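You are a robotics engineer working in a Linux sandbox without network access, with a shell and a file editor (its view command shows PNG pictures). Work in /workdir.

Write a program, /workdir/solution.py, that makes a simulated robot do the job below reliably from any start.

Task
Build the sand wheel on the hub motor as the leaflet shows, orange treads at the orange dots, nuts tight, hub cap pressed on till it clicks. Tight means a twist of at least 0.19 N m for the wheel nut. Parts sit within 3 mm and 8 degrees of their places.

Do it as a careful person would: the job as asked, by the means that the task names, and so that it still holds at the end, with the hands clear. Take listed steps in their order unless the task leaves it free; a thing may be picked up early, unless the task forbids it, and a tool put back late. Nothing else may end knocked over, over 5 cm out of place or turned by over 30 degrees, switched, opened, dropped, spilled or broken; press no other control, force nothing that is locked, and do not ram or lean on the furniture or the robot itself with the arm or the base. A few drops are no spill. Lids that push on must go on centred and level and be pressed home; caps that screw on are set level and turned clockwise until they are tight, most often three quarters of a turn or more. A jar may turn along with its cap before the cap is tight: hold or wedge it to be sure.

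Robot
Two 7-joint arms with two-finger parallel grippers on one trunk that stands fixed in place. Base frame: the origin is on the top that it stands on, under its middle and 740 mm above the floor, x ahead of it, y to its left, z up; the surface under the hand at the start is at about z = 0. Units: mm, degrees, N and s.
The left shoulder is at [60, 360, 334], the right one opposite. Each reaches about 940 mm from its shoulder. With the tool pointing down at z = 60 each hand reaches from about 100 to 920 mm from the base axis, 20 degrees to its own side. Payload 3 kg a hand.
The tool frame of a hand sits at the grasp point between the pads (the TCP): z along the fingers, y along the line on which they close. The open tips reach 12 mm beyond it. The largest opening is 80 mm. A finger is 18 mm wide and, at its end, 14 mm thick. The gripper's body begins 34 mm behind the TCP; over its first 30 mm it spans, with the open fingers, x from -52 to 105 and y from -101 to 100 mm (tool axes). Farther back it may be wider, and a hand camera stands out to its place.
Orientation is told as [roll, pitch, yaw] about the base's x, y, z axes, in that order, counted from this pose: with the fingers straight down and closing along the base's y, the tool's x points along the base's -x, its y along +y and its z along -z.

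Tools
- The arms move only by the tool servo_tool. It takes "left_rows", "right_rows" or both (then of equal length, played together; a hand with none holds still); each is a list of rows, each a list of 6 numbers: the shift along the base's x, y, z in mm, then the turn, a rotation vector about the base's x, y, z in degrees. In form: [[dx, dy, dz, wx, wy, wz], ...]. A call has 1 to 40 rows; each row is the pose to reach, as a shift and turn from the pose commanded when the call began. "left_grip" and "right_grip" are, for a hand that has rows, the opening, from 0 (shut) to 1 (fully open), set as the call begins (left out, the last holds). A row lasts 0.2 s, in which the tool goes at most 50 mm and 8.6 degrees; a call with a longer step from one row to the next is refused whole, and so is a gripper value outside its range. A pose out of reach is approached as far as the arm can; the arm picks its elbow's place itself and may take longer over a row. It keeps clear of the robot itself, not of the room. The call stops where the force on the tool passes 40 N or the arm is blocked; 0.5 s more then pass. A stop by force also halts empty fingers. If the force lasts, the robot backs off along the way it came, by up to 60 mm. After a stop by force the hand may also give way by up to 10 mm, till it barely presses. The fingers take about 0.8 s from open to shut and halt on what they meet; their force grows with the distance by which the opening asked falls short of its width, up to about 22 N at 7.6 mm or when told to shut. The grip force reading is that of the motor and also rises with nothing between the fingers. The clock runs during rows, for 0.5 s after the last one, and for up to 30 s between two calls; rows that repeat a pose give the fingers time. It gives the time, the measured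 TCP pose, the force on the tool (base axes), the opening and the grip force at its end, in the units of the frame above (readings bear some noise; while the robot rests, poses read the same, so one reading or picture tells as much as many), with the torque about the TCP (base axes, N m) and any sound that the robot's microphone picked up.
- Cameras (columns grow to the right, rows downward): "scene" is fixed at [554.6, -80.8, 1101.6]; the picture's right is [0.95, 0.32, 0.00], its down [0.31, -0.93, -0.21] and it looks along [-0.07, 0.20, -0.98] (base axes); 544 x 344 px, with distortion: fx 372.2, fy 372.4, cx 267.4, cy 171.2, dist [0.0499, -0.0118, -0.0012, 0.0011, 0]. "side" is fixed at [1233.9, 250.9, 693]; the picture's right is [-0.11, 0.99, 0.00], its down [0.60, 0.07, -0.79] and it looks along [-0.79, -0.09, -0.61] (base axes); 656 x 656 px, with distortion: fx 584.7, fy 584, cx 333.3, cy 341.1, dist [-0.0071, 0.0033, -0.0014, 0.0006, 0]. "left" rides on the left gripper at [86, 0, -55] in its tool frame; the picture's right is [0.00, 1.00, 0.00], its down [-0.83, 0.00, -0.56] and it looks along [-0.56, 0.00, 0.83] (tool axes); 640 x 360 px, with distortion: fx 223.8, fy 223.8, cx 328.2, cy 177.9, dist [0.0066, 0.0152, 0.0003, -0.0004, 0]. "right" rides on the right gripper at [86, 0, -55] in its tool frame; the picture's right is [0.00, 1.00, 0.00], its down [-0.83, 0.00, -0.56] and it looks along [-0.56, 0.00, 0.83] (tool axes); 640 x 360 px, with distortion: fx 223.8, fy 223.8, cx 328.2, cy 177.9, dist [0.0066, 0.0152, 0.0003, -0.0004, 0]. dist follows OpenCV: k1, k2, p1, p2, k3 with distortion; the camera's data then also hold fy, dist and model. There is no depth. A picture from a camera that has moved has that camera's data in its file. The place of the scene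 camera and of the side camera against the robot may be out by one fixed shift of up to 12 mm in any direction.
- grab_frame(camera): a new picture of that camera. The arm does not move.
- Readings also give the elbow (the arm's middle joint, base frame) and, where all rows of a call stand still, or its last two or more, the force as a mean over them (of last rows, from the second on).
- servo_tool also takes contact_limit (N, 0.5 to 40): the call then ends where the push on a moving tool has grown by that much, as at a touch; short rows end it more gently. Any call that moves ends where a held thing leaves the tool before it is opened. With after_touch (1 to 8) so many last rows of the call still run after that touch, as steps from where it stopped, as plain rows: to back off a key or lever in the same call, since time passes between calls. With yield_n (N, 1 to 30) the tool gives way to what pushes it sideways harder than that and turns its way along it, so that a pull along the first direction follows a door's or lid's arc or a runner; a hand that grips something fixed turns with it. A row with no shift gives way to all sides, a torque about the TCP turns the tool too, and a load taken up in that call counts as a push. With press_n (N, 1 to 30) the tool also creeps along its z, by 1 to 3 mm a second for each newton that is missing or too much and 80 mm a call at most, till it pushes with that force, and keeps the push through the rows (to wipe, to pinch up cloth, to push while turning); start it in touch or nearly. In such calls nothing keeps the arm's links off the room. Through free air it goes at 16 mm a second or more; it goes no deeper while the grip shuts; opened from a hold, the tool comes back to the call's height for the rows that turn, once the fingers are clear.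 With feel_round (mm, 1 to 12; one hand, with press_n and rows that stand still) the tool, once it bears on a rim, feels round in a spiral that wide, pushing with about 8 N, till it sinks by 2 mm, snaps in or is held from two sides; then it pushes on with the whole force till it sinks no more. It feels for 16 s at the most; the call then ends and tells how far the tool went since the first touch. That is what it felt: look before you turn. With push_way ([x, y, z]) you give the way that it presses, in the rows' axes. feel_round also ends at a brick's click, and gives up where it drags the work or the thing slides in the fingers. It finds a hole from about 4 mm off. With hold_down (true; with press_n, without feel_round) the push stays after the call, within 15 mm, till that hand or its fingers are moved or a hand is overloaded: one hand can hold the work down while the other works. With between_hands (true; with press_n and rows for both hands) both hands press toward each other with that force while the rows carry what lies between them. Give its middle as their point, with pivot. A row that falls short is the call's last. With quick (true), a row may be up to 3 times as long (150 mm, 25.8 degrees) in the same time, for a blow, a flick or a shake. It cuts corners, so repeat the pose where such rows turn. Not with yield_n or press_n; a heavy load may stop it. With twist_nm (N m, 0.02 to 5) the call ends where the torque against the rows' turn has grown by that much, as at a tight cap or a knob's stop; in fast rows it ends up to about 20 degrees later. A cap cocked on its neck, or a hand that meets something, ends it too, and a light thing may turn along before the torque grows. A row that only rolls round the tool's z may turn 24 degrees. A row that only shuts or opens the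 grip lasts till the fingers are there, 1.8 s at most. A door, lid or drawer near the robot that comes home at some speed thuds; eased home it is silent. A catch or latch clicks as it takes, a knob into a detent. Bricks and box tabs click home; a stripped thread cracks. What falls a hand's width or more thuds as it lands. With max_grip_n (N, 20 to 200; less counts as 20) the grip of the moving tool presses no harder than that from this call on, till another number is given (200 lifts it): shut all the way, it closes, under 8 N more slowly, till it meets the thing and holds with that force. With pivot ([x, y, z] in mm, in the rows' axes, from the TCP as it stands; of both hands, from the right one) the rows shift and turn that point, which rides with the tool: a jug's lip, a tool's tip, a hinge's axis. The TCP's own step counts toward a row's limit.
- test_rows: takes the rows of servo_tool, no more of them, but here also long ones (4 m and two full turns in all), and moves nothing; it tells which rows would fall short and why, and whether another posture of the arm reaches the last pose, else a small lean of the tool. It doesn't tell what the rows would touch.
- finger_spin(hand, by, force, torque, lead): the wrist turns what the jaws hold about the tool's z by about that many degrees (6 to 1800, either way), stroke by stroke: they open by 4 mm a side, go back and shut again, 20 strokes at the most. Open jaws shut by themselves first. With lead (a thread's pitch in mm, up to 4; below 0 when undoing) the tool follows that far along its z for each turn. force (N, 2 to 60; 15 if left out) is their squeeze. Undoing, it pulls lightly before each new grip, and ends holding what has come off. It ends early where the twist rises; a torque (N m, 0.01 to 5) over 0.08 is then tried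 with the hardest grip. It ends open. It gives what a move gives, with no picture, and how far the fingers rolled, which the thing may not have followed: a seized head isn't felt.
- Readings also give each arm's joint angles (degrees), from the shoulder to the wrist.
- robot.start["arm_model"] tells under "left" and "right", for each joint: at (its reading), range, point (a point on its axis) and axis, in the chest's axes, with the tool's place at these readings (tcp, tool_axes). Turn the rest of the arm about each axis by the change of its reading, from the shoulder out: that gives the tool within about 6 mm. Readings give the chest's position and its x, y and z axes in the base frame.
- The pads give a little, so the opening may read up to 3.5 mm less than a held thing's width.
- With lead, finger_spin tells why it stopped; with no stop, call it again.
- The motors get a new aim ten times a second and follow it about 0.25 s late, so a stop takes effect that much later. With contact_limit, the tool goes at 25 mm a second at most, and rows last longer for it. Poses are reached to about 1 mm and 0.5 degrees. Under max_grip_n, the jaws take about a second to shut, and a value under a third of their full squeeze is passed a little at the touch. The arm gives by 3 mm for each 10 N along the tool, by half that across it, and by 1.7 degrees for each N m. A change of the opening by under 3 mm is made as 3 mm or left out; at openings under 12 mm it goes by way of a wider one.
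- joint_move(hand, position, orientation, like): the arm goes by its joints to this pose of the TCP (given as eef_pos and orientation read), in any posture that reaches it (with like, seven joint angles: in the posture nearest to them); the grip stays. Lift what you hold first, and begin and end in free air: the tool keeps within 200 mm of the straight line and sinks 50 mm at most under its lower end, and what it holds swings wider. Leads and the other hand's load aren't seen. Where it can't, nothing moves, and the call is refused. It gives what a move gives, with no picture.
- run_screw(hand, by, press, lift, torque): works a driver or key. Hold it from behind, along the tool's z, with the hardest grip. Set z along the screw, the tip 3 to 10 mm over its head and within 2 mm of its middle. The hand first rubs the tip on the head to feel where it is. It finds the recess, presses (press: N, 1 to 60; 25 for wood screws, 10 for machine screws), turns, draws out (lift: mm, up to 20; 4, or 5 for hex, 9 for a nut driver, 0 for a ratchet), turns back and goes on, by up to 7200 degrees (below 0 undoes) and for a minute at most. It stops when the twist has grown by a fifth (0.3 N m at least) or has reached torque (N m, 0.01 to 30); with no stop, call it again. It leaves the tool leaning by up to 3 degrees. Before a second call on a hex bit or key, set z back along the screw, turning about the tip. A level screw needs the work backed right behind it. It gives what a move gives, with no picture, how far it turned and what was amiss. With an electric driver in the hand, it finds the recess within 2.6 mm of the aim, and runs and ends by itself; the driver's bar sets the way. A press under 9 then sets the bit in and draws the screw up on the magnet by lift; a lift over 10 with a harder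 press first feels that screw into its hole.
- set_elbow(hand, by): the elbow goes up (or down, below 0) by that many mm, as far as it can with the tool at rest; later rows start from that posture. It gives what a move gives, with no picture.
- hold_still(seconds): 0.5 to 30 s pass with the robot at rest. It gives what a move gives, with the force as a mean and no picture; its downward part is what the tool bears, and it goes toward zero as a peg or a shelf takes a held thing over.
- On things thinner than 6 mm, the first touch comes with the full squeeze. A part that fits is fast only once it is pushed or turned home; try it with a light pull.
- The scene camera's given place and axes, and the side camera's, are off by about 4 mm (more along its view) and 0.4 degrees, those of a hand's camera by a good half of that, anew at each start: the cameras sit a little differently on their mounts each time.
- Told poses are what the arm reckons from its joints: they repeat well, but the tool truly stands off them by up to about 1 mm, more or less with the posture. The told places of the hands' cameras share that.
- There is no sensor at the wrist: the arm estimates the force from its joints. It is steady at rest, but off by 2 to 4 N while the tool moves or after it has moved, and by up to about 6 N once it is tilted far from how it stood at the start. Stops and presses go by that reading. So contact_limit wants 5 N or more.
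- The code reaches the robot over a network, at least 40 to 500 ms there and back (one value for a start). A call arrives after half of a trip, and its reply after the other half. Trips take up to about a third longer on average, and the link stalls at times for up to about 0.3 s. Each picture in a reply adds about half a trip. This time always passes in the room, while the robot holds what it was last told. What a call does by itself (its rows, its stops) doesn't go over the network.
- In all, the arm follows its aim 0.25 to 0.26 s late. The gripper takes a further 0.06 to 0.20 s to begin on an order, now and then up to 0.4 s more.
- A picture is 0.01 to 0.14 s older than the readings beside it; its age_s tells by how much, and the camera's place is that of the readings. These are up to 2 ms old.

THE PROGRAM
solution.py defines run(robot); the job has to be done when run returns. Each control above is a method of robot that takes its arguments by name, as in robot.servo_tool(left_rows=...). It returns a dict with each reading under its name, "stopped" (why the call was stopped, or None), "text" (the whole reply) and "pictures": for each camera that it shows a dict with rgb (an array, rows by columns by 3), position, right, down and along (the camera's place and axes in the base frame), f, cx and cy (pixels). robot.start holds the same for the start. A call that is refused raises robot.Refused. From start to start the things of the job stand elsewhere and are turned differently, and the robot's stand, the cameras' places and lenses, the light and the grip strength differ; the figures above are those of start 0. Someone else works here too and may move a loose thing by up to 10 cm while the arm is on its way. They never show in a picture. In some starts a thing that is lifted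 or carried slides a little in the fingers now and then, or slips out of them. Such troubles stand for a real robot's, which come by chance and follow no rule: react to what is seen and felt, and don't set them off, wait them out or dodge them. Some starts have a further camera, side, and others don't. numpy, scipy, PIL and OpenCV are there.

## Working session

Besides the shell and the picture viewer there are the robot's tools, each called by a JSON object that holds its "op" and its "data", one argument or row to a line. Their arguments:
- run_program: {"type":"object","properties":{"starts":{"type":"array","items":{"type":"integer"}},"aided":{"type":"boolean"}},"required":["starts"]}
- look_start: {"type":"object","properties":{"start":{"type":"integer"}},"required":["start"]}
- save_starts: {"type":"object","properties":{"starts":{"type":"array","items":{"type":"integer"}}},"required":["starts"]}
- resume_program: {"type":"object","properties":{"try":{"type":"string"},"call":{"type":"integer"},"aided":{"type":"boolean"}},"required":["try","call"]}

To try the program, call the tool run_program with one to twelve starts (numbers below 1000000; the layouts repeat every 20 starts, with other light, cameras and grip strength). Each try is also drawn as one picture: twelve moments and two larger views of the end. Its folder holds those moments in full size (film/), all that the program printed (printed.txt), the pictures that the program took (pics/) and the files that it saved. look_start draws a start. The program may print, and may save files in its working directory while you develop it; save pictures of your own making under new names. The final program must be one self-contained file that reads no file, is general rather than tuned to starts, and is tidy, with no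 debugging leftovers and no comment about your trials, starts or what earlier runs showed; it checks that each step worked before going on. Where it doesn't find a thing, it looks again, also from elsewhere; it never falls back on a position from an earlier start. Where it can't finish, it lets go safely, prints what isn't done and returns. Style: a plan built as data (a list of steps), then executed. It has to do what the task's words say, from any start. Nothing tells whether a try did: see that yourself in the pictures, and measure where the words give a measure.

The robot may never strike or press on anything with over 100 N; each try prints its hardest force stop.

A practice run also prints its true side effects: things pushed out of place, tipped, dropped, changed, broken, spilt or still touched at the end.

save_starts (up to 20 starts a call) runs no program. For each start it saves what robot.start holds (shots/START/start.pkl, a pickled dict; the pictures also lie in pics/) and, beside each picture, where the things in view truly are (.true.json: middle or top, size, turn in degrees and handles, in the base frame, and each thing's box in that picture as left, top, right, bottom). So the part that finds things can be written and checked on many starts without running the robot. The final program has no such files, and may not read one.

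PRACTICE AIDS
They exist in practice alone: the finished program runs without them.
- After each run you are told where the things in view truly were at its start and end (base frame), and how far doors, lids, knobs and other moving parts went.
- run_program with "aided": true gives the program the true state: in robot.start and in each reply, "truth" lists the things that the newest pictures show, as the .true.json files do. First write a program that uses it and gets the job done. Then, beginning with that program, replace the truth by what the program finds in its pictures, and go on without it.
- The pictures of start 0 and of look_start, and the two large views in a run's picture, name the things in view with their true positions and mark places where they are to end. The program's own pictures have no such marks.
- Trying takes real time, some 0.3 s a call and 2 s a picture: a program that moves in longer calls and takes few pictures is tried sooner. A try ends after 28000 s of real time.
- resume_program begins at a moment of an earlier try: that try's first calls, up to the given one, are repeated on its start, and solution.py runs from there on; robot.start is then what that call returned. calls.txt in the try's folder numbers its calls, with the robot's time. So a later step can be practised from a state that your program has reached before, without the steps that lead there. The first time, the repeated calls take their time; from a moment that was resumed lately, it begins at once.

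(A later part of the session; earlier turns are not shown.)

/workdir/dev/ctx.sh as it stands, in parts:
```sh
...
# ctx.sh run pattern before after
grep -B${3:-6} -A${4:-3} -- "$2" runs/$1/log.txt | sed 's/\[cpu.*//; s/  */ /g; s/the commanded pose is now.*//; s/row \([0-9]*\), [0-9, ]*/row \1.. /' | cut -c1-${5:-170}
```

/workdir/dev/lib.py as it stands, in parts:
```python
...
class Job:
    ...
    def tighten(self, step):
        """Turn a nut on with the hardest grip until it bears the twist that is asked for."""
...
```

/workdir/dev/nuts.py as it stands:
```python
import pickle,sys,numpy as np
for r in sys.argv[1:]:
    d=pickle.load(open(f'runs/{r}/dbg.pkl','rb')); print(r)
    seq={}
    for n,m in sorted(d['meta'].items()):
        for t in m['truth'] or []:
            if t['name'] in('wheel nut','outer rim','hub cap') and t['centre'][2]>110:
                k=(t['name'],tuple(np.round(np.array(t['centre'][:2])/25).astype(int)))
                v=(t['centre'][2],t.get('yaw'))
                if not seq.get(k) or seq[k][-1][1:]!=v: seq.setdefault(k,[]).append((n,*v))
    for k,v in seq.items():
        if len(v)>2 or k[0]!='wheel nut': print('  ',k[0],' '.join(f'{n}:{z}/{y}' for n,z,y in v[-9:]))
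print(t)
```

{"op": "run_program", "data": {
  "starts": [63,74,76,79,77,67,64,71,73,75,78,66],
  "aided": true
}}

```text
start 63: the program ran to its end; ended at 2723 s after 1191 calls; force stops 0; side effects: none; picture: runs/028_start63/film.png
truly, at the start (base frame, mm): slotted rim middle [712.0, -38.0, 25.0], turned -160.0 degrees; orange tread middle [687.0, 89.0, 41.0], turned 90.0 degrees; black tread middle [770.0, 89.0, 41.0], turned 90.0 degrees; black tread middle [556.0, 39.0, 40.0], turned -177.0 degrees; orange tread middle [599.0, 212.0, 29.0], turned 114.0 degrees; black tread middle [866.0, 189.0, 15.0], turned 99.0 degrees; black tread middle [655.0, 225.0, 14.0], turned -124.0 degrees; orange tread middle [213.0, 89.0, 41.0], turned 90.0 degrees; black tread middle [322.0, 43.0, 40.0], turned 19.0 degrees; black tread middle [130.0, 89.0, 41.0], turned 90.0 degrees; outer rim middle [188.0, -38.0, 23.0], turned 165.0 degrees; wheel nut middle [302.0, 181.0, 23.0], turned -135.0 degrees; wheel nut middle [277.0, 128.0, 23.0], turned 157.0 degrees; wheel nut middle [218.0, 252.0, 12.0], turned 61.0 degrees; hub cap middle [138.0, 247.0, 12.0], turned -103.0 degrees; wheel leaflet middle [432.0, -275.0, 133.0], turned 172.0 degrees
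truly, at the end (base frame, mm): slotted rim middle [450.0, 11.0, 71.0], turned -61.0 degrees; orange tread middle [452.0, 85.0, 86.0], turned 89.0 degrees; black tread middle [474.0, -59.0, 86.0], turned -71.0 degrees; black tread middle [423.0, -59.0, 86.0], turned -111.0 degrees; orange tread middle [385.0, -25.0, 86.0], turned -150.0 degrees; black tread middle [404.0, 69.0, 86.0], turned 130.0 degrees; black tread middle [377.0, 25.0, 86.0], turned 170.0 degrees; orange tread middle [514.0, -28.0, 86.0], turned -31.0 degrees; black tread middle [499.0, 66.0, 86.0], turned 49.0 degrees; black tread middle [524.0, 22.0, 86.0], turned 8.0 degrees; outer rim middle [450.0, 10.0, 121.0], turned 180.0 degrees; wheel nut middle [488.0, -12.0, 133.0], turned -43.0 degrees; wheel nut middle [412.0, -11.0, 133.0], turned -152.0 degrees; wheel nut middle [450.0, 55.0, 133.0], turned 57.0 degrees; hub cap middle [138.0, 247.0, 12.0], turned -103.0 degrees; hub motor middle [450.0, 11.0, 71.0], turned 180.0 degrees
done 22/28 troubles 10 cpu 240 real 5152 MB 290

start 74: the program ran to its end; ended at 2996 s after 1334 calls; force stops 0; side effects: none; picture: runs/028_start74/film.png
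truly, at the start (base frame, mm): slotted rim middle [712.0, -38.0, 25.0], turned -160.0 degrees; orange tread middle [687.0, 89.0, 41.0], turned 90.0 degrees; black tread middle [770.0, 89.0, 41.0], turned 90.0 degrees; black tread middle [559.0, 70.0, 40.0], turned -80.0 degrees; orange tread middle [542.0, 129.0, 25.0], turned 173.0 degrees; black tread middle [757.0, 213.0, 20.0], turned 127.0 degrees; black tread middle [635.0, 125.0, 25.0], turned -170.0 degrees; orange tread middle [213.0, 89.0, 41.0], turned 90.0 degrees; black tread middle [357.0, 75.0, 25.0], turned 10.0 degrees; black tread middle [130.0, 89.0, 41.0], turned 90.0 degrees; outer rim middle [188.0, -38.0, 23.0], turned 165.0 degrees; wheel nut middle [315.0, 152.0, 23.0], turned 180.0 degrees; wheel nut middle [292.0, 236.0, 12.0], turned 91.0 degrees; wheel nut middle [213.0, 208.0, 12.0], turned 174.0 degrees; hub cap middle [33.0, 172.0, 12.0], turned -164.0 degrees; wheel leaflet middle [468.0, -276.0, 133.0], turned 171.0 degrees
truly, at the end (base frame, mm): slotted rim middle [451.0, 10.0, 71.0], turned 59.0 degrees; orange tread middle [453.0, 84.0, 86.0], turned 89.0 degrees; black tread middle [524.0, 21.0, 86.0], turned 9.0 degrees; black tread middle [500.0, 66.0, 86.0], turned 49.0 degrees; orange tread middle [386.0, -26.0, 86.0], turned -151.0 degrees; black tread middle [424.0, -59.0, 86.0], turned -111.0 degrees; black tread middle [475.0, -60.0, 86.0], turned -71.0 degrees; orange tread middle [515.0, -28.0, 86.0], turned -31.0 degrees; black tread middle [378.0, 24.0, 86.0], turned 168.0 degrees; black tread middle [405.0, 68.0, 86.0], turned 129.0 degrees; outer rim middle [451.0, 10.0, 121.0], turned 59.0 degrees; wheel nut middle [489.0, -13.0, 133.0], turned 120.0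 degrees; wheel nut middle [452.0, 54.0, 133.0], turned -129.0 degrees; wheel nut middle [413.0, -12.0, 133.0], turned -15.0 degrees; hub cap middle [451.0, 10.0, 139.0], turned 104.0 degrees; wheel leaflet middle [468.0, -276.0, 133.0], turned 171.0 degrees
done 28/28 troubles 8 cpu 166 real 5615 MB 209

start 76: the program ran to its end; ended at 2887 s after 1370 calls; force stops 0; side effects: none; picture: runs/028_start76/film.png
truly, at the start (base frame, mm): slotted rim middle [762.0, -38.0, 25.0], turned -160.0 degrees; orange tread middle [740.0, 131.0, 34.0], turned -92.0 degrees; black tread middle [820.0, 90.0, 41.0], turned 90.0 degrees; black tread middle [654.0, 90.0, 41.0], turned 90.0 degrees; orange tread middle [680.0, 254.0, 14.0], turned -150.0 degrees; black tread middle [800.0, 248.0, 14.0], turned -100.0 degrees; black tread middle [738.0, 190.0, 23.0], turned -133.0 degrees; orange tread middle [263.0, 89.0, 41.0], turned 90.0 degrees; black tread middle [346.0, 89.0, 41.0], turned 90.0 degrees; black tread middle [180.0, 89.0, 41.0], turned 90.0 degrees; outer rim middle [238.0, -38.0, 23.0], turned 165.0 degrees; wheel nut middle [349.0, 163.0, 23.0], turned 172.0 degrees; wheel nut middle [318.0, 238.0, 12.0], turned 11.0 degrees; wheel nut middle [270.0, 223.0, 12.0], turned -65.0 degrees; hub cap middle [169.0, 212.0, 12.0], turned -172.0 degrees; wheel leaflet middle [501.0, -264.0, 133.0], turned 177.0 degrees
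truly, at the end (base frame, mm): slotted rim middle [500.0, 11.0, 71.0], turned 179.0 degrees; orange tread middle [435.0, -25.0, 86.0], turned -150.0 degrees; black tread middle [524.0, -59.0, 86.0], turned -70.0 degrees; black tread middle [453.0, 69.0, 86.0], turned 130.0 degrees; orange tread middle [563.0, -27.0, 86.0], turned -31.0 degrees; black tread middle [573.0, 24.0, 86.0], turned 9.0 degrees; black tread middle [548.0, 68.0, 86.0], turned 50.0 degrees; orange tread middle [501.0, 85.0, 86.0], turned 89.0 degrees; black tread middle [427.0, 25.0, 86.0], turned 169.0 degrees; black tread middle [474.0, -58.0, 86.0], turned -110.0 degrees; outer rim middle [500.0, 10.0, 121.0], turned -61.0 degrees; wheel nut middle [462.0, -11.0, 133.0], turned -26.0 degrees; wheel nut middle [501.0, 55.0, 133.0], turned -99.0 degrees; wheel nut middle [538.0, -12.0, 133.0], turned 124.0 degrees; hub cap middle [169.0, 212.0, 12.0], turned -172.0 degrees; hub motor middle [500.0, 11.0, 71.0], turned 179.0 degrees
done 23/28 troubles 10 cpu 158 real 6000 MB 194

start 79: the program ran to its end; ended at 1430 s after 733 calls; force stops 0; side effects: none; picture: runs/028_start79/film.png
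truly, at the start (base frame, mm): slotted rim middle [712.0, -38.0, 25.0], turned -160.0 degrees; orange tread middle [687.0, 90.0, 41.0], turned 90.0 degrees; black tread middle [772.0, 139.0, 32.0], turned 157.0 degrees; black tread middle [604.0, 89.0, 41.0], turned 90.0 degrees; orange tread middle [589.0, 277.0, 14.0], turned 25.0 degrees; black tread middle [782.0, 237.0, 24.0], turned -140.0 degrees; black tread middle [660.0, 253.0, 14.0], turned -18.0 degrees; orange tread middle [213.0, 89.0, 41.0], turned 90.0 degrees; black tread middle [296.0, 89.0, 41.0], turned 90.0 degrees; black tread middle [130.0, 89.0, 41.0], turned 90.0 degrees; outer rim middle [188.0, -38.0, 23.0], turned 165.0 degrees; wheel nut middle [275.0, 224.0, 12.0], turned -23.0 degrees; wheel nut middle [255.0, 152.0, 23.0], turned -180.0 degrees; wheel nut middle [183.0, 230.0, 13.0], turned 14.0 degrees; hub cap middle [83.0, 235.0, 12.0], turned 159.0 degrees; wheel leaflet middle [422.0, -280.0, 133.0], turned 176.0 degrees
truly, at the end (base frame, mm): slotted rim middle [449.0, 10.0, 71.0], turned 59.0 degrees; orange tread middle [513.0, -28.0, 86.0], turned -31.0 degrees; black tread middle [473.0, -61.0, 86.0], turned -70.0 degrees; black tread middle [523.0, 22.0, 86.0], turned 9.0 degrees; orange tread middle [384.0, -26.0, 86.0], turned -151.0 degrees; black tread middle [423.0, -60.0, 86.0], turned -110.0 degrees; black tread middle [376.0, 24.0, 86.0], turned 168.0 degrees; orange tread middle [451.0, 84.0, 86.0], turned 89.0 degrees; black tread middle [498.0, 66.0, 86.0], turned 49.0 degrees; black tread middle [403.0, 67.0, 86.0], turned 129.0 degrees; outer rim middle [450.0, 10.0, 121.0], turned -60.0 degrees; wheel nut middle [412.0, -12.0, 133.0], turned -65.0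 degrees; wheel nut middle [488.0, -12.0, 133.0], turned -42.0 degrees; wheel nut middle [183.0, 230.0, 13.0], turned 14.0 degrees; hub cap middle [83.0, 235.0, 12.0], turned 159.0 degrees; wheel leaflet middle [422.0, -280.0, 133.0], turned 176.0 degrees
done 20/28 troubles 10 cpu 205 real 2395 MB 234

start 77: the program ran to its end; ended at 2083 s after 842 calls; force stops 1, the hardest at 40 N; side effects: none; picture: runs/028_start77/film.png
truly, at the start (base frame, mm): slotted rim middle [712.0, -38.0, 25.0], turned -160.0 degrees; orange tread middle [687.0, 89.0, 41.0], turned 90.0 degrees; black tread middle [770.0, 89.0, 41.0], turned 90.0 degrees; black tread middle [556.0, 65.0, 40.0], turned 137.0 degrees; orange tread middle [601.0, 230.0, 14.0], turned 71.0 degrees; black tread middle [799.0, 187.0, 40.0], turned 103.0 degrees; black tread middle [663.0, 211.0, 29.0], turned 69.0 degrees; orange tread middle [213.0, 89.0, 41.0], turned 90.0 degrees; black tread middle [296.0, 89.0, 41.0], turned 90.0 degrees; black tread middle [130.0, 89.0, 41.0], turned 90.0 degrees; outer rim middle [188.0, -38.0, 23.0], turned 165.0 degrees; wheel nut middle [318.0, 178.0, 23.0], turned -150.0 degrees; wheel nut middle [273.0, 216.0, 12.0], turned -81.0 degrees; wheel nut middle [166.0, 250.0, 12.0], turned 51.0 degrees; hub cap middle [80.0, 235.0, 12.0], turned 89.0 degrees; wheel leaflet middle [435.0, -274.0, 133.0], turned 178.0 degrees
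truly, at the end (base frame, mm): slotted rim middle [450.0, 10.0, 71.0], turned -60.0 degrees; orange tread middle [386.0, -26.0, 86.0], turned -150.0 degrees; black tread middle [475.0, -60.0, 86.0], turned -70.0 degrees; black tread middle [403.0, 67.0, 86.0], turned 129.0 degrees; orange tread middle [451.0, 84.0, 86.0], turned 90.0 degrees; black tread middle [424.0, -59.0, 86.0], turned -110.0 degrees; black tread middle [377.0, 24.0, 86.0], turned 170.0 degrees; orange tread middle [514.0, -27.0, 86.0], turned -30.0 degrees; black tread middle [523.0, 23.0, 86.0], turned 9.0 degrees; black tread middle [498.0, 67.0, 86.0], turned 49.0 degrees; outer rim middle [450.0, 10.0, 121.0], turned -61.0 degrees; wheel nut middle [412.0, -12.0, 133.0], turned 118.0 degrees; wheel nut middle [488.0, -12.0, 133.0], turned 58.0 degrees; wheel nut middle [451.0, 54.0, 133.0], turned -63.0 degrees; hub cap middle [80.0, 235.0, 12.0], turned 89.0 degrees; wheel leaflet middle [435.0, -274.0, 133.0], turned 178.0 degrees
done 25/28 troubles 10 cpu 227 real 3666 MB 207

start 67: the program ran to its end; ended at 3198 s after 1386 calls; force stops 0; side effects: none; picture: runs/028_start67/film.png
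truly, at the start (base frame, mm): slotted rim middle [712.0, -38.0, 25.0], turned -160.0 degrees; orange tread middle [687.0, 89.0, 41.0], turned 90.0 degrees; black tread middle [770.0, 89.0, 41.0], turned 90.0 degrees; black tread middle [537.0, 98.0, 25.0], turned -168.0 degrees; orange tread middle [479.0, 234.0, 14.0], turned -95.0 degrees; black tread middle [734.0, 242.0, 14.0], turned 15.0 degrees; black tread middle [682.0, 246.0, 14.0], turned 134.0 degrees; orange tread middle [213.0, 89.0, 41.0], turned 90.0 degrees; black tread middle [296.0, 89.0, 41.0], turned 90.0 degrees; black tread middle [130.0, 89.0, 41.0], turned 90.0 degrees; outer rim middle [188.0, -38.0, 23.0], turned 165.0 degrees; wheel nut middle [315.0, 152.0, 23.0], turned 180.0 degrees; wheel nut middle [260.0, 134.0, 23.0], turned 166.0 degrees; wheel nut middle [221.0, 209.0, 12.0], turned -51.0 degrees; hub cap middle [73.0, 232.0, 12.0], turned -172.0 degrees; wheel leaflet middle [464.0, -259.0, 133.0], turned -175.0 degrees
truly, at the end (base frame, mm): slotted rim middle [451.0, 10.0, 71.0], turned 59.0 degrees; orange tread middle [514.0, -29.0, 86.0], turned -31.0 degrees; black tread middle [524.0, 21.0, 86.0], turned 10.0 degrees; black tread middle [378.0, 24.0, 86.0], turned 169.0 degrees; orange tread middle [386.0, -26.0, 86.0], turned -151.0 degrees; black tread middle [475.0, -60.0, 86.0], turned -71.0 degrees; black tread middle [424.0, -60.0, 86.0], turned -111.0 degrees; orange tread middle [452.0, 84.0, 86.0], turned 89.0 degrees; black tread middle [499.0, 66.0, 86.0], turned 49.0 degrees; black tread middle [404.0, 67.0, 86.0], turned 128.0 degrees; outer rim middle [451.0, 9.0, 121.0], turned 179.0 degrees; wheel nut middle [452.0, 54.0, 133.0], turned 149.0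 degrees; wheel nut middle [413.0, -12.0, 133.0], turned 29.0 degrees; wheel nut middle [489.0, -13.0, 133.0], turned -70.0 degrees; hub cap middle [73.0, 232.0, 12.0], turned -172.0 degrees; hub motor middle [451.0, 10.0, 71.0], turned 179.0 degrees
done 22/28 troubles 10 cpu 165 real 6513 MB 209

start 64: the program ran to its end; ended at 1628 s after 765 calls; force stops 0; side effects: none; picture: runs/028_start64/film.png
truly, at the start (base frame, mm): slotted rim middle [712.0, -38.0, 25.0], turned -160.0 degrees; orange tread middle [687.0, 89.0, 41.0], turned 90.0 degrees; black tread middle [770.0, 89.0, 41.0], turned 90.0 degrees; black tread middle [554.0, 89.0, 40.0], turned 32.0 degrees; orange tread middle [532.0, 233.0, 29.0], turned -49.0 degrees; black tread middle [789.0, 215.0, 16.0], turned 89.0 degrees; black tread middle [707.0, 297.0, 14.0], turned 91.0 degrees; orange tread middle [213.0, 89.0, 41.0], turned 90.0 degrees; black tread middle [296.0, 89.0, 41.0], turned 90.0 degrees; black tread middle [130.0, 89.0, 41.0], turned 90.0 degrees; outer rim middle [188.0, -38.0, 23.0], turned 165.0 degrees; wheel nut middle [298.0, 181.0, 23.0], turned -148.0 degrees; wheel nut middle [230.0, 239.0, 12.0], turned 90.0 degrees; wheel nut middle [186.0, 179.0, 23.0], turned -78.0 degrees; hub cap middle [128.0, 208.0, 12.0], turned 86.0 degrees; wheel leaflet middle [466.0, -267.0, 133.0], turned 179.0 degrees
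truly, at the end (base frame, mm): slotted rim middle [450.0, 10.0, 71.0], turned 59.0 degrees; orange tread middle [451.0, 84.0, 86.0], turned 89.0 degrees; black tread middle [403.0, 68.0, 86.0], turned 130.0 degrees; black tread middle [474.0, -60.0, 86.0], turned -70.0 degrees; orange tread middle [514.0, -28.0, 86.0], turned -31.0 degrees; black tread middle [423.0, -59.0, 86.0], turned -111.0 degrees; black tread middle [377.0, 25.0, 86.0], turned 169.0 degrees; orange tread middle [385.0, -25.0, 86.0], turned -151.0 degrees; black tread middle [523.0, 22.0, 86.0], turned 9.0 degrees; black tread middle [499.0, 67.0, 86.0], turned 49.0 degrees; outer rim middle [451.0, 10.0, 121.0], turned -60.0 degrees; wheel nut middle [412.0, -12.0, 133.0], turned 47.0 degrees; wheel nut middle [203.0, 231.0, 13.0], turned 154.0 degrees; wheel nut middle [488.0, -12.0, 133.0], turned -17.0 degrees; hub cap middle [242.0, 246.0, 12.0], turned -176.0 degrees; wheel kit board middle [450.0, 30.0, 10.0], turned 180.0 degrees
done 20/28 troubles 10 cpu 235 real 2547 MB 292

start 71: the program ran to its end; ended at 1339 s after 954 calls; force stops 0; side effects: wheel cap is still touched; picture: runs/028_start71/film.png
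truly, at the start (base frame, mm): slotted rim middle [762.0, -38.0, 25.0], turned -160.0 degrees; orange tread middle [737.0, 90.0, 41.0], turned 90.0 degrees; black tread middle [820.0, 90.0, 41.0], turned 90.0 degrees; black tread middle [589.0, 74.0, 26.0], turned 132.0 degrees; orange tread middle [609.0, 247.0, 29.0], turned -58.0 degrees; black tread middle [820.0, 156.0, 41.0], turned 90.0 degrees; black tread middle [737.0, 156.0, 41.0], turned 90.0 degrees; orange tread middle [263.0, 89.0, 41.0], turned 90.0 degrees; black tread middle [346.0, 89.0, 41.0], turned 90.0 degrees; black tread middle [180.0, 89.0, 41.0], turned 90.0 degrees; outer rim middle [238.0, -38.0, 23.0], turned 165.0 degrees; wheel nut middle [361.0, 186.0, 23.0], turned -51.0 degrees; wheel nut middle [307.0, 168.0, 23.0], turned -101.0 degrees; wheel nut middle [228.0, 238.0, 12.0], turned 154.0 degrees; hub cap middle [127.0, 165.0, 14.0], turned -35.0 degrees; wheel leaflet middle [542.0, -270.0, 133.0], turned -179.0 degrees
truly, at the end (base frame, mm): slotted rim middle [500.0, 10.0, 71.0], turned 180.0 degrees; orange tread middle [435.0, -26.0, 86.0], turned -150.0 degrees; black tread middle [573.0, 23.0, 86.0], turned 11.0 degrees; black tread middle [547.0, 67.0, 86.0], turned 50.0 degrees; orange tread middle [500.0, 85.0, 86.0], turned 89.0 degrees; black tread middle [525.0, -60.0, 86.0], turned -69.0 degrees; black tread middle [474.0, -59.0, 86.0], turned -110.0 degrees; orange tread middle [564.0, -27.0, 86.0], turned -30.0 degrees; black tread middle [452.0, 67.0, 86.0], turned 130.0 degrees; black tread middle [427.0, 24.0, 86.0], turned 170.0 degrees; outer rim middle [500.0, 10.0, 121.0], turned 60.0 degrees; wheel nut middle [538.0, -12.0, 133.0], turned 54.0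 degrees; wheel nut middle [500.0, 54.0, 133.0], turned -147.0 degrees; wheel nut middle [183.0, 341.0, 12.0], turned 117.0 degrees; hub cap middle [126.0, 165.0, 64.0], turned -35.0 degrees; wheel kit board middle [500.0, 30.0, 10.0], turned -180.0 degrees
done 20/28 troubles 10 cpu 241 real 2381 MB 238

start 73: the program ran to its end; ended at 2756 s after 1271 calls; force stops 0; side effects: none; picture: runs/028_start73/film.png
truly, at the start (base frame, mm): slotted rim middle [712.0, -38.0, 25.0], turned -160.0 degrees; orange tread middle [687.0, 89.0, 41.0], turned 90.0 degrees; black tread middle [770.0, 89.0, 41.0], turned 90.0 degrees; black tread middle [604.0, 89.0, 41.0], turned 90.0 degrees; orange tread middle [532.0, 117.0, 40.0], turned 140.0 degrees; black tread middle [765.0, 248.0, 14.0], turned 5.0 degrees; black tread middle [670.0, 209.0, 29.0], turned -106.0 degrees; orange tread middle [213.0, 89.0, 41.0], turned 90.0 degrees; black tread middle [296.0, 89.0, 41.0], turned 90.0 degrees; black tread middle [130.0, 89.0, 41.0], turned 90.0 degrees; outer rim middle [188.0, -38.0, 23.0], turned 165.0 degrees; wheel nut middle [315.0, 241.0, 12.0], turned -90.0 degrees; wheel nut middle [245.0, 252.0, 12.0], turned -60.0 degrees; wheel nut middle [196.0, 188.0, 23.0], turned -30.0 degrees; hub cap middle [109.0, 227.0, 12.0], turned 102.0 degrees; wheel leaflet middle [422.0, -275.0, 133.0], turned -172.0 degrees
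truly, at the end (base frame, mm): slotted rim middle [450.0, 10.0, 71.0], turned 60.0 degrees; orange tread middle [514.0, -27.0, 86.0], turned -30.0 degrees; black tread middle [377.0, 23.0, 86.0], turned 169.0 degrees; black tread middle [523.0, 23.0, 86.0], turned 10.0 degrees; orange tread middle [386.0, -27.0, 86.0], turned -150.0 degrees; black tread middle [475.0, -59.0, 86.0], turned -70.0 degrees; black tread middle [402.0, 67.0, 86.0], turned 130.0 degrees; orange tread middle [449.0, 84.0, 86.0], turned 90.0 degrees; black tread middle [497.0, 67.0, 86.0], turned 50.0 degrees; black tread middle [425.0, -60.0, 86.0], turned -111.0 degrees; outer rim middle [449.0, 10.0, 121.0], turned -61.0 degrees; wheel nut middle [411.0, -12.0, 133.0], turned 167.0 degrees; wheel nut middle [488.0, -13.0, 133.0], turned -15.0 degrees; wheel nut middle [450.0, 54.0, 133.0], turned 179.0 degrees; hub cap middle [109.0, 227.0, 12.0], turned 102.0 degrees; hub motor middle [450.0, 10.0, 71.0], turned 179.0 degrees
done 22/28 troubles 10 cpu 289 real 5357 MB 337

start 75: the program ran to its end; ended at 3056 s after 1385 calls; force stops 0; side effects: none; picture: runs/028_start75/film.png
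truly, at the start (base frame, mm): slotted rim middle [712.0, -38.0, 25.0], turned -160.0 degrees; orange tread middle [687.0, 89.0, 41.0], turned 90.0 degrees; black tread middle [787.0, 113.0, 40.0], turned -17.0 degrees; black tread middle [604.0, 89.0, 41.0], turned 90.0 degrees; orange tread middle [630.0, 236.0, 29.0], turned 92.0 degrees; black tread middle [775.0, 242.0, 24.0], turned -179.0 degrees; black tread middle [731.0, 244.0, 14.0], turned 70.0 degrees; orange tread middle [213.0, 89.0, 41.0], turned 90.0 degrees; black tread middle [352.0, 65.0, 25.0], turned -146.0 degrees; black tread middle [130.0, 89.0, 41.0], turned 90.0 degrees; outer rim middle [188.0, -38.0, 23.0], turned 165.0 degrees; wheel nut middle [310.0, 132.0, 23.0], turned 97.0 degrees; wheel nut middle [240.0, 202.0, 12.0], turned -85.0 degrees; wheel nut middle [195.0, 152.0, 23.0], turned 180.0 degrees; hub cap middle [77.0, 180.0, 14.0], turned 154.0 degrees; hub motor middle [450.0, 10.0, 71.0], turned 180.0 degrees
truly, at the end (base frame, mm): slotted rim middle [450.0, 10.0, 71.0], turned 180.0 degrees; orange tread middle [386.0, -27.0, 86.0], turned -150.0 degrees; black tread middle [424.0, -60.0, 86.0], turned -111.0 degrees; black tread middle [403.0, 67.0, 86.0], turned 130.0 degrees; orange tread middle [451.0, 84.0, 86.0], turned 90.0 degrees; black tread middle [498.0, 67.0, 86.0], turned 50.0 degrees; black tread middle [523.0, 23.0, 86.0], turned 10.0 degrees; orange tread middle [514.0, -27.0, 86.0], turned -31.0 degrees; black tread middle [475.0, -60.0, 86.0], turned -70.0 degrees; black tread middle [378.0, 24.0, 86.0], turned 170.0 degrees; outer rim middle [450.0, 9.0, 121.0], turned 59.0 degrees; wheel nut middle [488.0, -13.0, 133.0], turned -11.0 degrees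; wheel nut middle [412.0, -12.0, 133.0], turned 36.0 degrees; wheel nut middle [451.0, 54.0, 133.0], turned -57.0 degrees; hub cap middle [450.0, 9.0, 139.0], turned 130.0 degrees; wheel leaflet middle [444.0, -349.0, 133.0], turned 141.0 degrees
done 28/28 troubles 8 cpu 159 real 6109 MB 209

start 78: the program ran to its end; ended at 2852 s after 1356 calls; force stops 0; side effects: none; picture: runs/028_start78/film.png
truly, at the start (base frame, mm): slotted rim middle [712.0, -38.0, 25.0], turned -160.0 degrees; orange tread middle [687.0, 89.0, 41.0], turned 90.0 degrees; black tread middle [770.0, 89.0, 41.0], turned 90.0 degrees; black tread middle [568.0, 47.0, 40.0], turned 90.0 degrees; orange tread middle [506.0, 151.0, 40.0], turned 110.0 degrees; black tread middle [716.0, 170.0, 31.0], turned -118.0 degrees; black tread middle [624.0, 218.0, 14.0], turned -131.0 degrees; orange tread middle [213.0, 89.0, 41.0], turned 90.0 degrees; black tread middle [352.0, 69.0, 25.0], turned 21.0 degrees; black tread middle [130.0, 89.0, 41.0], turned 90.0 degrees; outer rim middle [188.0, -38.0, 23.0], turned 165.0 degrees; wheel nut middle [315.0, 152.0, 23.0], turned 180.0 degrees; wheel nut middle [299.0, 250.0, 12.0], turned -136.0 degrees; wheel nut middle [157.0, 203.0, 12.0], turned 11.0 degrees; hub cap middle [85.0, 203.0, 14.0], turned -48.0 degrees; hub motor middle [450.0, 10.0, 71.0], turned -180.0 degrees
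truly, at the end (base frame, mm): slotted rim middle [451.0, 11.0, 71.0], turned 59.0 degrees; orange tread middle [386.0, -26.0, 86.0], turned -151.0 degrees; black tread middle [524.0, 22.0, 86.0], turned 10.0 degrees; black tread middle [403.0, 68.0, 86.0], turned 129.0 degrees; orange tread middle [514.0, -27.0, 86.0], turned -30.0 degrees; black tread middle [378.0, 24.0, 86.0], turned 170.0 degrees; black tread middle [476.0, -60.0, 86.0], turned -70.0 degrees; orange tread middle [451.0, 84.0, 86.0], turned 89.0 degrees; black tread middle [424.0, -59.0, 86.0], turned -110.0 degrees; black tread middle [499.0, 67.0, 86.0], turned 49.0 degrees; outer rim middle [451.0, 10.0, 121.0], turned -61.0 degrees; wheel nut middle [412.0, -12.0, 133.0], turned -120.0 degrees; wheel nut middle [488.0, -13.0, 133.0], turned -1.0 degrees; wheel nut middle [451.0, 54.0, 133.0], turned -8.0 degrees; hub cap middle [84.0, 205.0, 14.0], turned -47.0 degrees; hub motor middle [450.0, 10.0, 71.0], turned 179.0 degrees
done 23/28 troubles 10 cpu 166 real 5736 MB 208

start 66: the program ran to its end; ended at 2717 s after 1236 calls; force stops 0; side effects: none; picture: runs/028_start66/film.png
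truly, at the start (base frame, mm): slotted rim middle [712.0, -38.0, 25.0], turned -160.0 degrees; orange tread middle [687.0, 90.0, 41.0], turned 90.0 degrees; black tread middle [770.0, 90.0, 41.0], turned 90.0 degrees; black tread middle [571.0, 61.0, 40.0], turned -157.0 degrees; orange tread middle [618.0, 209.0, 29.0], turned -135.0 degrees; black tread middle [807.0, 170.0, 40.0], turned -170.0 degrees; black tread middle [671.0, 232.0, 14.0], turned 180.0 degrees; orange tread middle [213.0, 89.0, 41.0], turned 90.0 degrees; black tread middle [296.0, 89.0, 41.0], turned 90.0 degrees; black tread middle [130.0, 89.0, 41.0], turned 90.0 degrees; outer rim middle [188.0, -38.0, 23.0], turned 165.0 degrees; wheel nut middle [295.0, 140.0, 23.0], turned -173.0 degrees; wheel nut middle [255.0, 152.0, 23.0], turned -180.0 degrees; wheel nut middle [195.0, 226.0, 12.0], turned 90.0 degrees; hub cap middle [66.0, 125.0, 12.0], turned -37.0 degrees; hub motor middle [450.0, 10.0, 71.0], turned -180.0 degrees
truly, at the end (base frame, mm): slotted rim middle [450.0, 9.0, 71.0], turned 60.0 degrees; orange tread middle [450.0, 83.0, 86.0], turned 90.0 degrees; black tread middle [402.0, 66.0, 86.0], turned 130.0 degrees; black tread middle [475.0, -60.0, 86.0], turned -70.0 degrees; orange tread middle [514.0, -28.0, 86.0], turned -30.0 degrees; black tread middle [377.0, 22.0, 86.0], turned 169.0 degrees; black tread middle [424.0, -60.0, 86.0], turned -110.0 degrees; orange tread middle [385.0, -27.0, 86.0], turned -150.0 degrees; black tread middle [523.0, 22.0, 86.0], turned 10.0 degrees; black tread middle [497.0, 66.0, 86.0], turned 50.0 degrees; outer rim middle [450.0, 9.0, 121.0], turned -61.0 degrees; wheel nut middle [488.0, -12.0, 133.0], turned 89.0 degrees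; wheel nut middle [412.0, -12.0, 133.0], turned -107.0 degrees; wheel nut middle [450.0, 54.0, 133.0], turned 59.0 degrees; hub cap middle [66.0, 125.0, 12.0], turned -37.0 degrees; hub motor middle [450.0, 10.0, 71.0], turned 180.0 degrees
done 22/28 troubles 10 cpu 157 real 5299 MB 211
```

```bash
cd /workdir
for s in 63 74 76 79 77 67 64 71 73 75 78 66; do echo == $s; grep -h "trouble\|it bears" runs/028_start$s/log.txt | sed 's/\[cpu.*//; s/  */ /g' | cut -c1-130 | awk '{k=$0; sub(/^ *[0-9]* [0-9]* /,"",k)} k!=p{print} {p=k}' | grep -v "is not tight" | head -7; done
```

```text
== 63
 333 551 trouble: the hands found no way to pass the black tread on 
 446 739 trouble: the wheel nut slipped out of the right hand at [372. 133. 134.] 
 470 806 trouble: the wheel nut slipped out of the right hand at [277. 127. 74.] 
 503 870 trouble: the right hand finds no way to seat the wheel nut 
 796 1948 it bears 0.05 N m [0.01, 0.04, 0.07, 0.16, 0.0, 0.08, 0.12, 0.06, 0.11, 0.02, 0.05, 0.31] 
 875 2103 it bears 0.05 N m [0.09, 0.13, 0.17, 0.28, 0.17, 0.23, 0.01, 0.21, 0.03, 0.14, 0.05, 0.02] 
 954 2257 it bears 0.13 N m [0.09, 0.04, 0.01, 0.03, 0.22, 0.13, 0.15, 0.02, 0.1, 0.13, 0.1, 0.14] 
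== 74
 175 305 trouble: the orange tread was shut in 
 398 675 trouble: the hands found no way to pass the black tread on 
 712 1798 it bears 0.18 N m [0.08, 0.11, 0.16, 0.05, 0.11, 0.02, 0.13, 0.15, 0.1, 0.21, 0.18, 0.17] 
 791 1954 it bears 0.10 N m [0.01, 0.17, 0.18, 0.06, 0.06, 0.05, 0.13, 0.23, 0.04, 0.1, 0.01, 0.27] 
 816 1998 it bears 0.26 N m [0.28, 0.23, 0.26] 
 895 2156 it bears 0.10 N m [0.11, 0.13, 0.11, 0.1, 0.22, 0.04, 0.04, 0.05, 0.0, 0.1, 0.13, 0.02] 
 956 2275 it bears 0.23 N m [0.23, 0.05, 0.19, 0.05, 0.03, 0.17, 0.23, 0.07, 0.25] 
== 76
 362 537 trouble: the hands found no way to pass the black tread on 
 695 1656 it bears 0.11 N m [0.05, 0.06, 0.18, 0.19, 0.09, 0.26, 0.13, 0.08, 0.22, 0.12, 0.05, 0.11] 
 774 1800 it bears 0.07 N m [0.08, 0.02, 0.01, 0.09, 0.15, 0.11, 0.08, 0.19, 0.03, 0.18, 0.07, 0.01] 
 835 1911 it bears 0.18 N m [0.07, 0.18, 0.22, 0.2, 0.08, 0.26, 0.04, 0.18, 0.27] 
 914 2055 it bears 0.06 N m [0.34, 0.31, 0.03, 0.16, 0.2, 0.02, 0.03, 0.09, 0.17, 0.2, 0.06, 0.03] 
 993 2200 it bears 0.12 N m [0.02, 0.17, 0.07, 0.1, 0.02, 0.08, 0.11, 0.12, 0.03, 0.12, 0.05, 0.16] 
1072 2344 it bears 0.20 N m [0.18, 0.13, 0.0, 0.04, 0.15, 0.27, 0.09, 0.15, 0.11, 0.2, 0.22, 0.15] 
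== 79
 265 410 trouble: the black tread at [660. 257. 11.] is not as it was seen before 
 340 531 trouble: the hands found no way to pass the black tread on 
 490 755 trouble: the black tread slipped out of the right hand at [589. 58. 193.] 
 721 1415 trouble: no hand can take the hub cap at [ 82. 234. 13.] 
== 77
 166 297 trouble: the black tread at [662. 208. 33.] is not as it was seen before 
 327 606 trouble: the hands found no way to pass the black tread on 
 649 1748 it bears 0.27 N m [0.3, 0.04, 0.18, 0.02, 0.16, 0.1, 0.27, 0.01, 0.27] 
 728 1907 it bears 0.20 N m [0.2, 0.17, 0.24, 0.08, 0.05, 0.2, 0.22, 0.04, 0.15, 0.2, 0.05, 0.2] 
 783 2016 it bears 0.24 N m [0.04, 0.12, 0.31, 0.13, 0.14, 0.24, 0.22, 0.29] 
 800 2026 trouble: no hand can take the hub cap at [ 80. 235. 12.] 
== 67
 360 589 trouble: the hands found no way to pass the black tread on 
 754 1947 it bears 0.10 N m [0.19, 0.0, 0.17, 0.24, 0.17, 0.29, 0.05, 0.2, 0.04, 0.1, 0.05, 0.12] 
 833 2107 it bears 0.11 N m [0.06, 0.18, 0.06, 0.03, 0.07, 0.07, 0.18, 0.11, 0.05, 0.14, 0.07, 0.11] 
 912 2262 it bears 0.11 N m [0.16, 0.01, 0.12, 0.01, 0.06, 0.01, 0.19, 0.17, 0.02, 0.11, 0.23, 0.08] 
 991 2417 it bears 0.05 N m [0.01, 0.01, 0.17, 0.05, 0.18, 0.06, 0.08, 0.04, 0.21, 0.05, 0.01, 0.11] 
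1070 2571 it bears 0.15 N m [0.1, 0.03, 0.17, 0.07, 0.02, 0.11, 0.25, 0.04, 0.02, 0.18, 0.15, 0.07] 
1149 2730 it bears 0.07 N m [0.0, 0.04, 0.17, 0.01, 0.02, 0.11, 0.16, 0.11, 0.15, 0.07, 0.0, 0.14] 
== 64
 342 571 trouble: the hands found no way to pass the black tread on 
 487 1064 trouble: the wheel nut slipped out of the right hand at [187. 178. 73.] 
 511 1116 trouble: the wheel nut slipped out of the right hand at [230. 238. 62.] 
 668 1466 trouble: the wheel nut was shut in 
 729 1570 trouble: the right hand stopped 13 mm short at the hub cap 
 747 1598 trouble: the wheel nut was shut in 
== 71
 537 1133 trouble: the wheel nut slipped out of the right hand at [381. 223. 215.] 
 603 1213 trouble: no loose wheel nut is to be seen 
 702 1306 trouble: there is no free spot in reach for the hub cap 
== 73
 309 500 trouble: the black tread slipped out of the left hand at [640. 121. 214.] 
 465 753 trouble: the wheel nut slipped out of the right hand at [259. 152. 123.] 
 544 1171 trouble: the wheel nut at [245. 253. 12.] is not as it was seen before 
 797 1876 it bears 0.09 N m [0.01, 0.06, 0.05, 0.01, 0.0, 0.11, 0.07, 0.12, 0.0, 0.27, 0.03, 0.09] 
 876 2024 it bears 0.01 N m [0.11, 0.12, 0.02, 0.13, 0.14, 0.09, 0.03, 0.0, 0.01, 0.01, 0.03, 0.01] 
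 955 2169 it bears 0.05 N m [0.04, 0.01, 0.01, 0.05, 0.01, 0.08, 0.02, 0.02, 0.04, 0.06, 0.03, 0.05] 
1034 2315 it bears 0.03 N m [0.03, 0.03, 0.14, 0.04, 0.04, 0.06, 0.08, 0.04, 0.02, 0.03, 0.03, 0.13] 
== 75
 330 572 trouble: the hands found no way to pass the black tread on 
 736 1755 it bears 0.02 N m [0.16, 0.07, 0.07, 0.03, 0.11, 0.23, 0.14, 0.22, 0.0, 0.0, 0.02, 0.28] 
 815 1916 it bears 0.07 N m [0.01, 0.3, 0.22, 0.06, 0.01, 0.21, 0.18, 0.22, 0.07, 0.0, 0.12, 0.07] 
 894 2076 it bears 0.05 N m [0.12, 0.11, 0.09, 0.13, 0.15, 0.13, 0.14, 0.16, 0.12, 0.05, 0.19, 0.02] 
 961 2211 it bears 0.25 N m [0.05, 0.11, 0.17, 0.03, 0.16, 0.39, 0.21, 0.25, 0.01, 0.3] 
1034 2358 it bears 0.21 N m [0.01, 0.09, 0.11, 0.04, 0.03, 0.27, 0.24, 0.12, 0.21, 0.02, 0.24] 
1113 2518 it bears 0.16 N m [0.07, 0.17, 0.21, 0.04, 0.0, 0.2, 0.18, 0.15, 0.03, 0.11, 0.16, 0.27] 
== 78
 165 267 trouble: the orange tread slipped out of the right hand at [686. 86. 95.] 
 410 654 trouble: the hands found no way to pass the black tread on 
 724 1676 it bears 0.08 N m [0.19, 0.03, 0.09, 0.03, 0.0, 0.03, 0.14, 0.15, 0.37, 0.31, 0.03, 0.08] 
 803 1822 it bears 0.15 N m [0.05, 0.02, 0.1, 0.15, 0.27, 0.19, 0.0, 0.12, 0.16, 0.15, 0.23, 0.0] 
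 882 1969 it bears 0.04 N m [0.06, 0.13, 0.16, 0.04, 0.09, 0.17, 0.0, 0.05, 0.13, 0.03, 0.08, 0.04] 
 961 2117 it bears 0.09 N m [0.11, 0.08, 0.18, 0.09, 0.05, 0.09, 0.03, 0.11, 0.01, 0.04, 0.09, 0.12] 
1040 2264 it bears 0.19 N m [0.11, 0.05, 0.05, 0.11, 0.11, 0.13, 0.14, 0.01, 0.02, 0.36, 0.19, 0.05] 
== 66
 324 544 trouble: the hands found no way to pass the black tread on 
 604 1480 it bears 0.02 N m [0.05, 0.03, 0.18, 0.08, 0.15, 0.11, 0.03, 0.04, 0.05, 0.15, 0.01, 0.02] 
 683 1633 it bears 0.03 N m [0.04, 0.15, 0.07, 0.09, 0.02, 0.08, 0.19, 0.11, 0.05, 0.04, 0.03, 0.03] 
 762 1787 it bears 0.10 N m [0.04, 0.01, 0.07, 0.02, 0.01, 0.12, 0.09, 0.0, 0.08, 0.09, 0.13, 0.1] 
 841 1942 it bears 0.09 N m [0.0, 0.12, 0.1, 0.04, 0.07, 0.15, 0.08, 0.04, 0.0, 0.03, 0.11, 0.09] 
 920 2097 it bears 0.04 N m [0.09, 0.06, 0.13, 0.05, 0.13, 0.06, 0.02, 0.11, 0.24, 0.08, 0.04, 0.03] 
 999 2253 it bears 0.14 N m [0.09, 0.11, 0.03, 0.1, 0.0, 0.07, 0.09, 0.18, 0.02, 0.14, 0.17, 0.13] 
```

```bash
cd /workdir && sed -n '/tighten nut 1/,$p' runs/028_start74/log.txt | sed 's/\[cpu.*//; s/  */ /g' | cut -c1-120 | head -24; python3 dev/nuts.py 028_start74 028_start67 | cut -c1-220
```

```text
 633 1640 tighten nut 1 
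 636 1642 see r wheel nut 0.45 n1 d[-0.1 0.4 0.3 -0.2 -0.2 -0.1] terr [ 0.3 -0.9 1.1] tilt 1/0
 642 1652 M [0.17, -0.04, -0.03] [0.01, 0.13, 0.01]
 644 1656 M [0.17, -0.05, -0.03] [-0.42, 0.01, -0.07]
 648 1664 M [0.18, -0.04, -0.04] [-0.15, -0.08, -0.02]
 650 1669 M [0.18, -0.04, -0.04] [-0.16, -0.2, -0.13]
 654 1678 M [0.16, -0.05, -0.05] [0.09, 0.26, -0.03]
 656 1682 M [0.16, -0.04, -0.05] [-0.32, 0.15, -0.19]
 660 1691 M [0.15, -0.05, -0.05] [-0.31, -0.09, 0.0]
 662 1694 M [0.18, -0.05, -0.06] [-0.48, -0.17, 0.05]
 666 1703 M [0.16, -0.04, -0.07] [-0.51, 0.01, -0.22]
 668 1707 M [0.17, -0.06, -0.07] [-0.2, 0.18, -0.11]
 672 1716 M [0.18, -0.04, -0.07] [-0.03, -0.04, -0.09]
 674 1720 M [0.16, -0.05, -0.07] [-0.29, -0.16, -0.11]
 678 1728 M [0.16, -0.05, -0.06] [0.02, 0.03, 0.09]
 680 1732 M [0.17, -0.05, -0.06] [-0.14, -0.1, -0.04]
 684 1741 M [0.17, -0.04, -0.05] [-0.15, -0.18, 0.22]
 686 1744 M [0.17, -0.05, -0.05] [-0.28, -0.17, 0.07]
 690 1753 M [0.16, -0.04, -0.06] [0.01, -0.24, 0.1]
 692 1757 M [0.16, -0.03, -0.06] [-0.26, -0.37, 0.0]
 696 1765 M [0.16, -0.03, -0.06] [-0.06, 0.32, 0.25]
 698 1769 M [0.16, -0.03, -0.07] [-0.25, 0.21, 0.04]
 702 1778 M [0.15, -0.02, -0.08] [-0.33, 0.01, -0.01]
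 704 1781 M [0.14, -0.03, -0.08] [-0.07, 0.03, -0.19]
028_start74
   outer rim 471:173.0/60.0 474:152.0/60.0 480:121.0/60.0 491:122.0/60.0 530:121.0/60.0 1117:121.0/59.0
   wheel nut 530:133.0/159.0 538:133.0/164.0 575:133.0/165.0 715:133.0/128.0 794:133.0/121.0 819:133.0/119.0 898:133.0/120.0 959:133.0/119.0 1196:133.0/120.0
   wheel nut 550:151.0/-29.0 556:139.0/-29.0 567:137.0/-86.0 575:135.0/-148.0 583:133.0/-86.0 898:133.0/-125.0 959:133.0/-129.0 1038:133.0/-130.0 1117:133.0/-129.0
   wheel nut 592:171.0/81.0 595:151.0/81.0 601:139.0/81.0 612:137.0/23.0 620:135.0/-37.0 628:133.0/20.0 636:133.0/15.0
   wheel nut 959:133.0/15.0 1038:133.0/0.0 1117:133.0/-5.0 1196:133.0/-11.0 1269:133.0/-15.0
   hub cap 1281:214.0/-34.0
   hub cap 1302:176.0/104.0 1305:154.0/104.0 1311:140.0/104.0 1332:139.0/104.0
028_start67
   outer rim 492:174.0/179.0 495:153.0/179.0 500:122.0/-180.0 523:122.0/180.0 550:121.0/180.0 757:121.0/179.0
   wheel nut 566:133.0/-152.0 757:133.0/-178.0 836:133.0/176.0 915:133.0/171.0 994:133.0/166.0 1073:133.0/161.0 1152:133.0/158.0 1231:133.0/155.0 1310:133.0/152.0
   wheel nut 584:139.0/76.0 595:137.0/15.0 603:135.0/-45.0 611:133.0/32.0 619:133.0/29.0 627:133.0/28.0
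   wheel nut 645:150.0/-26.0 651:139.0/-26.0 662:137.0/-84.0 670:135.0/-147.0 678:133.0/-71.0 1310:133.0/-70.0
{'name': 'hub motor', 'centre': [451.0, 10.0, 71.0], 'size': [130.0, 130.0, 120.0], 'yaw': 179.0, 'tilt': 0, 'foot_top_z': [11.0, 131.0]}
```

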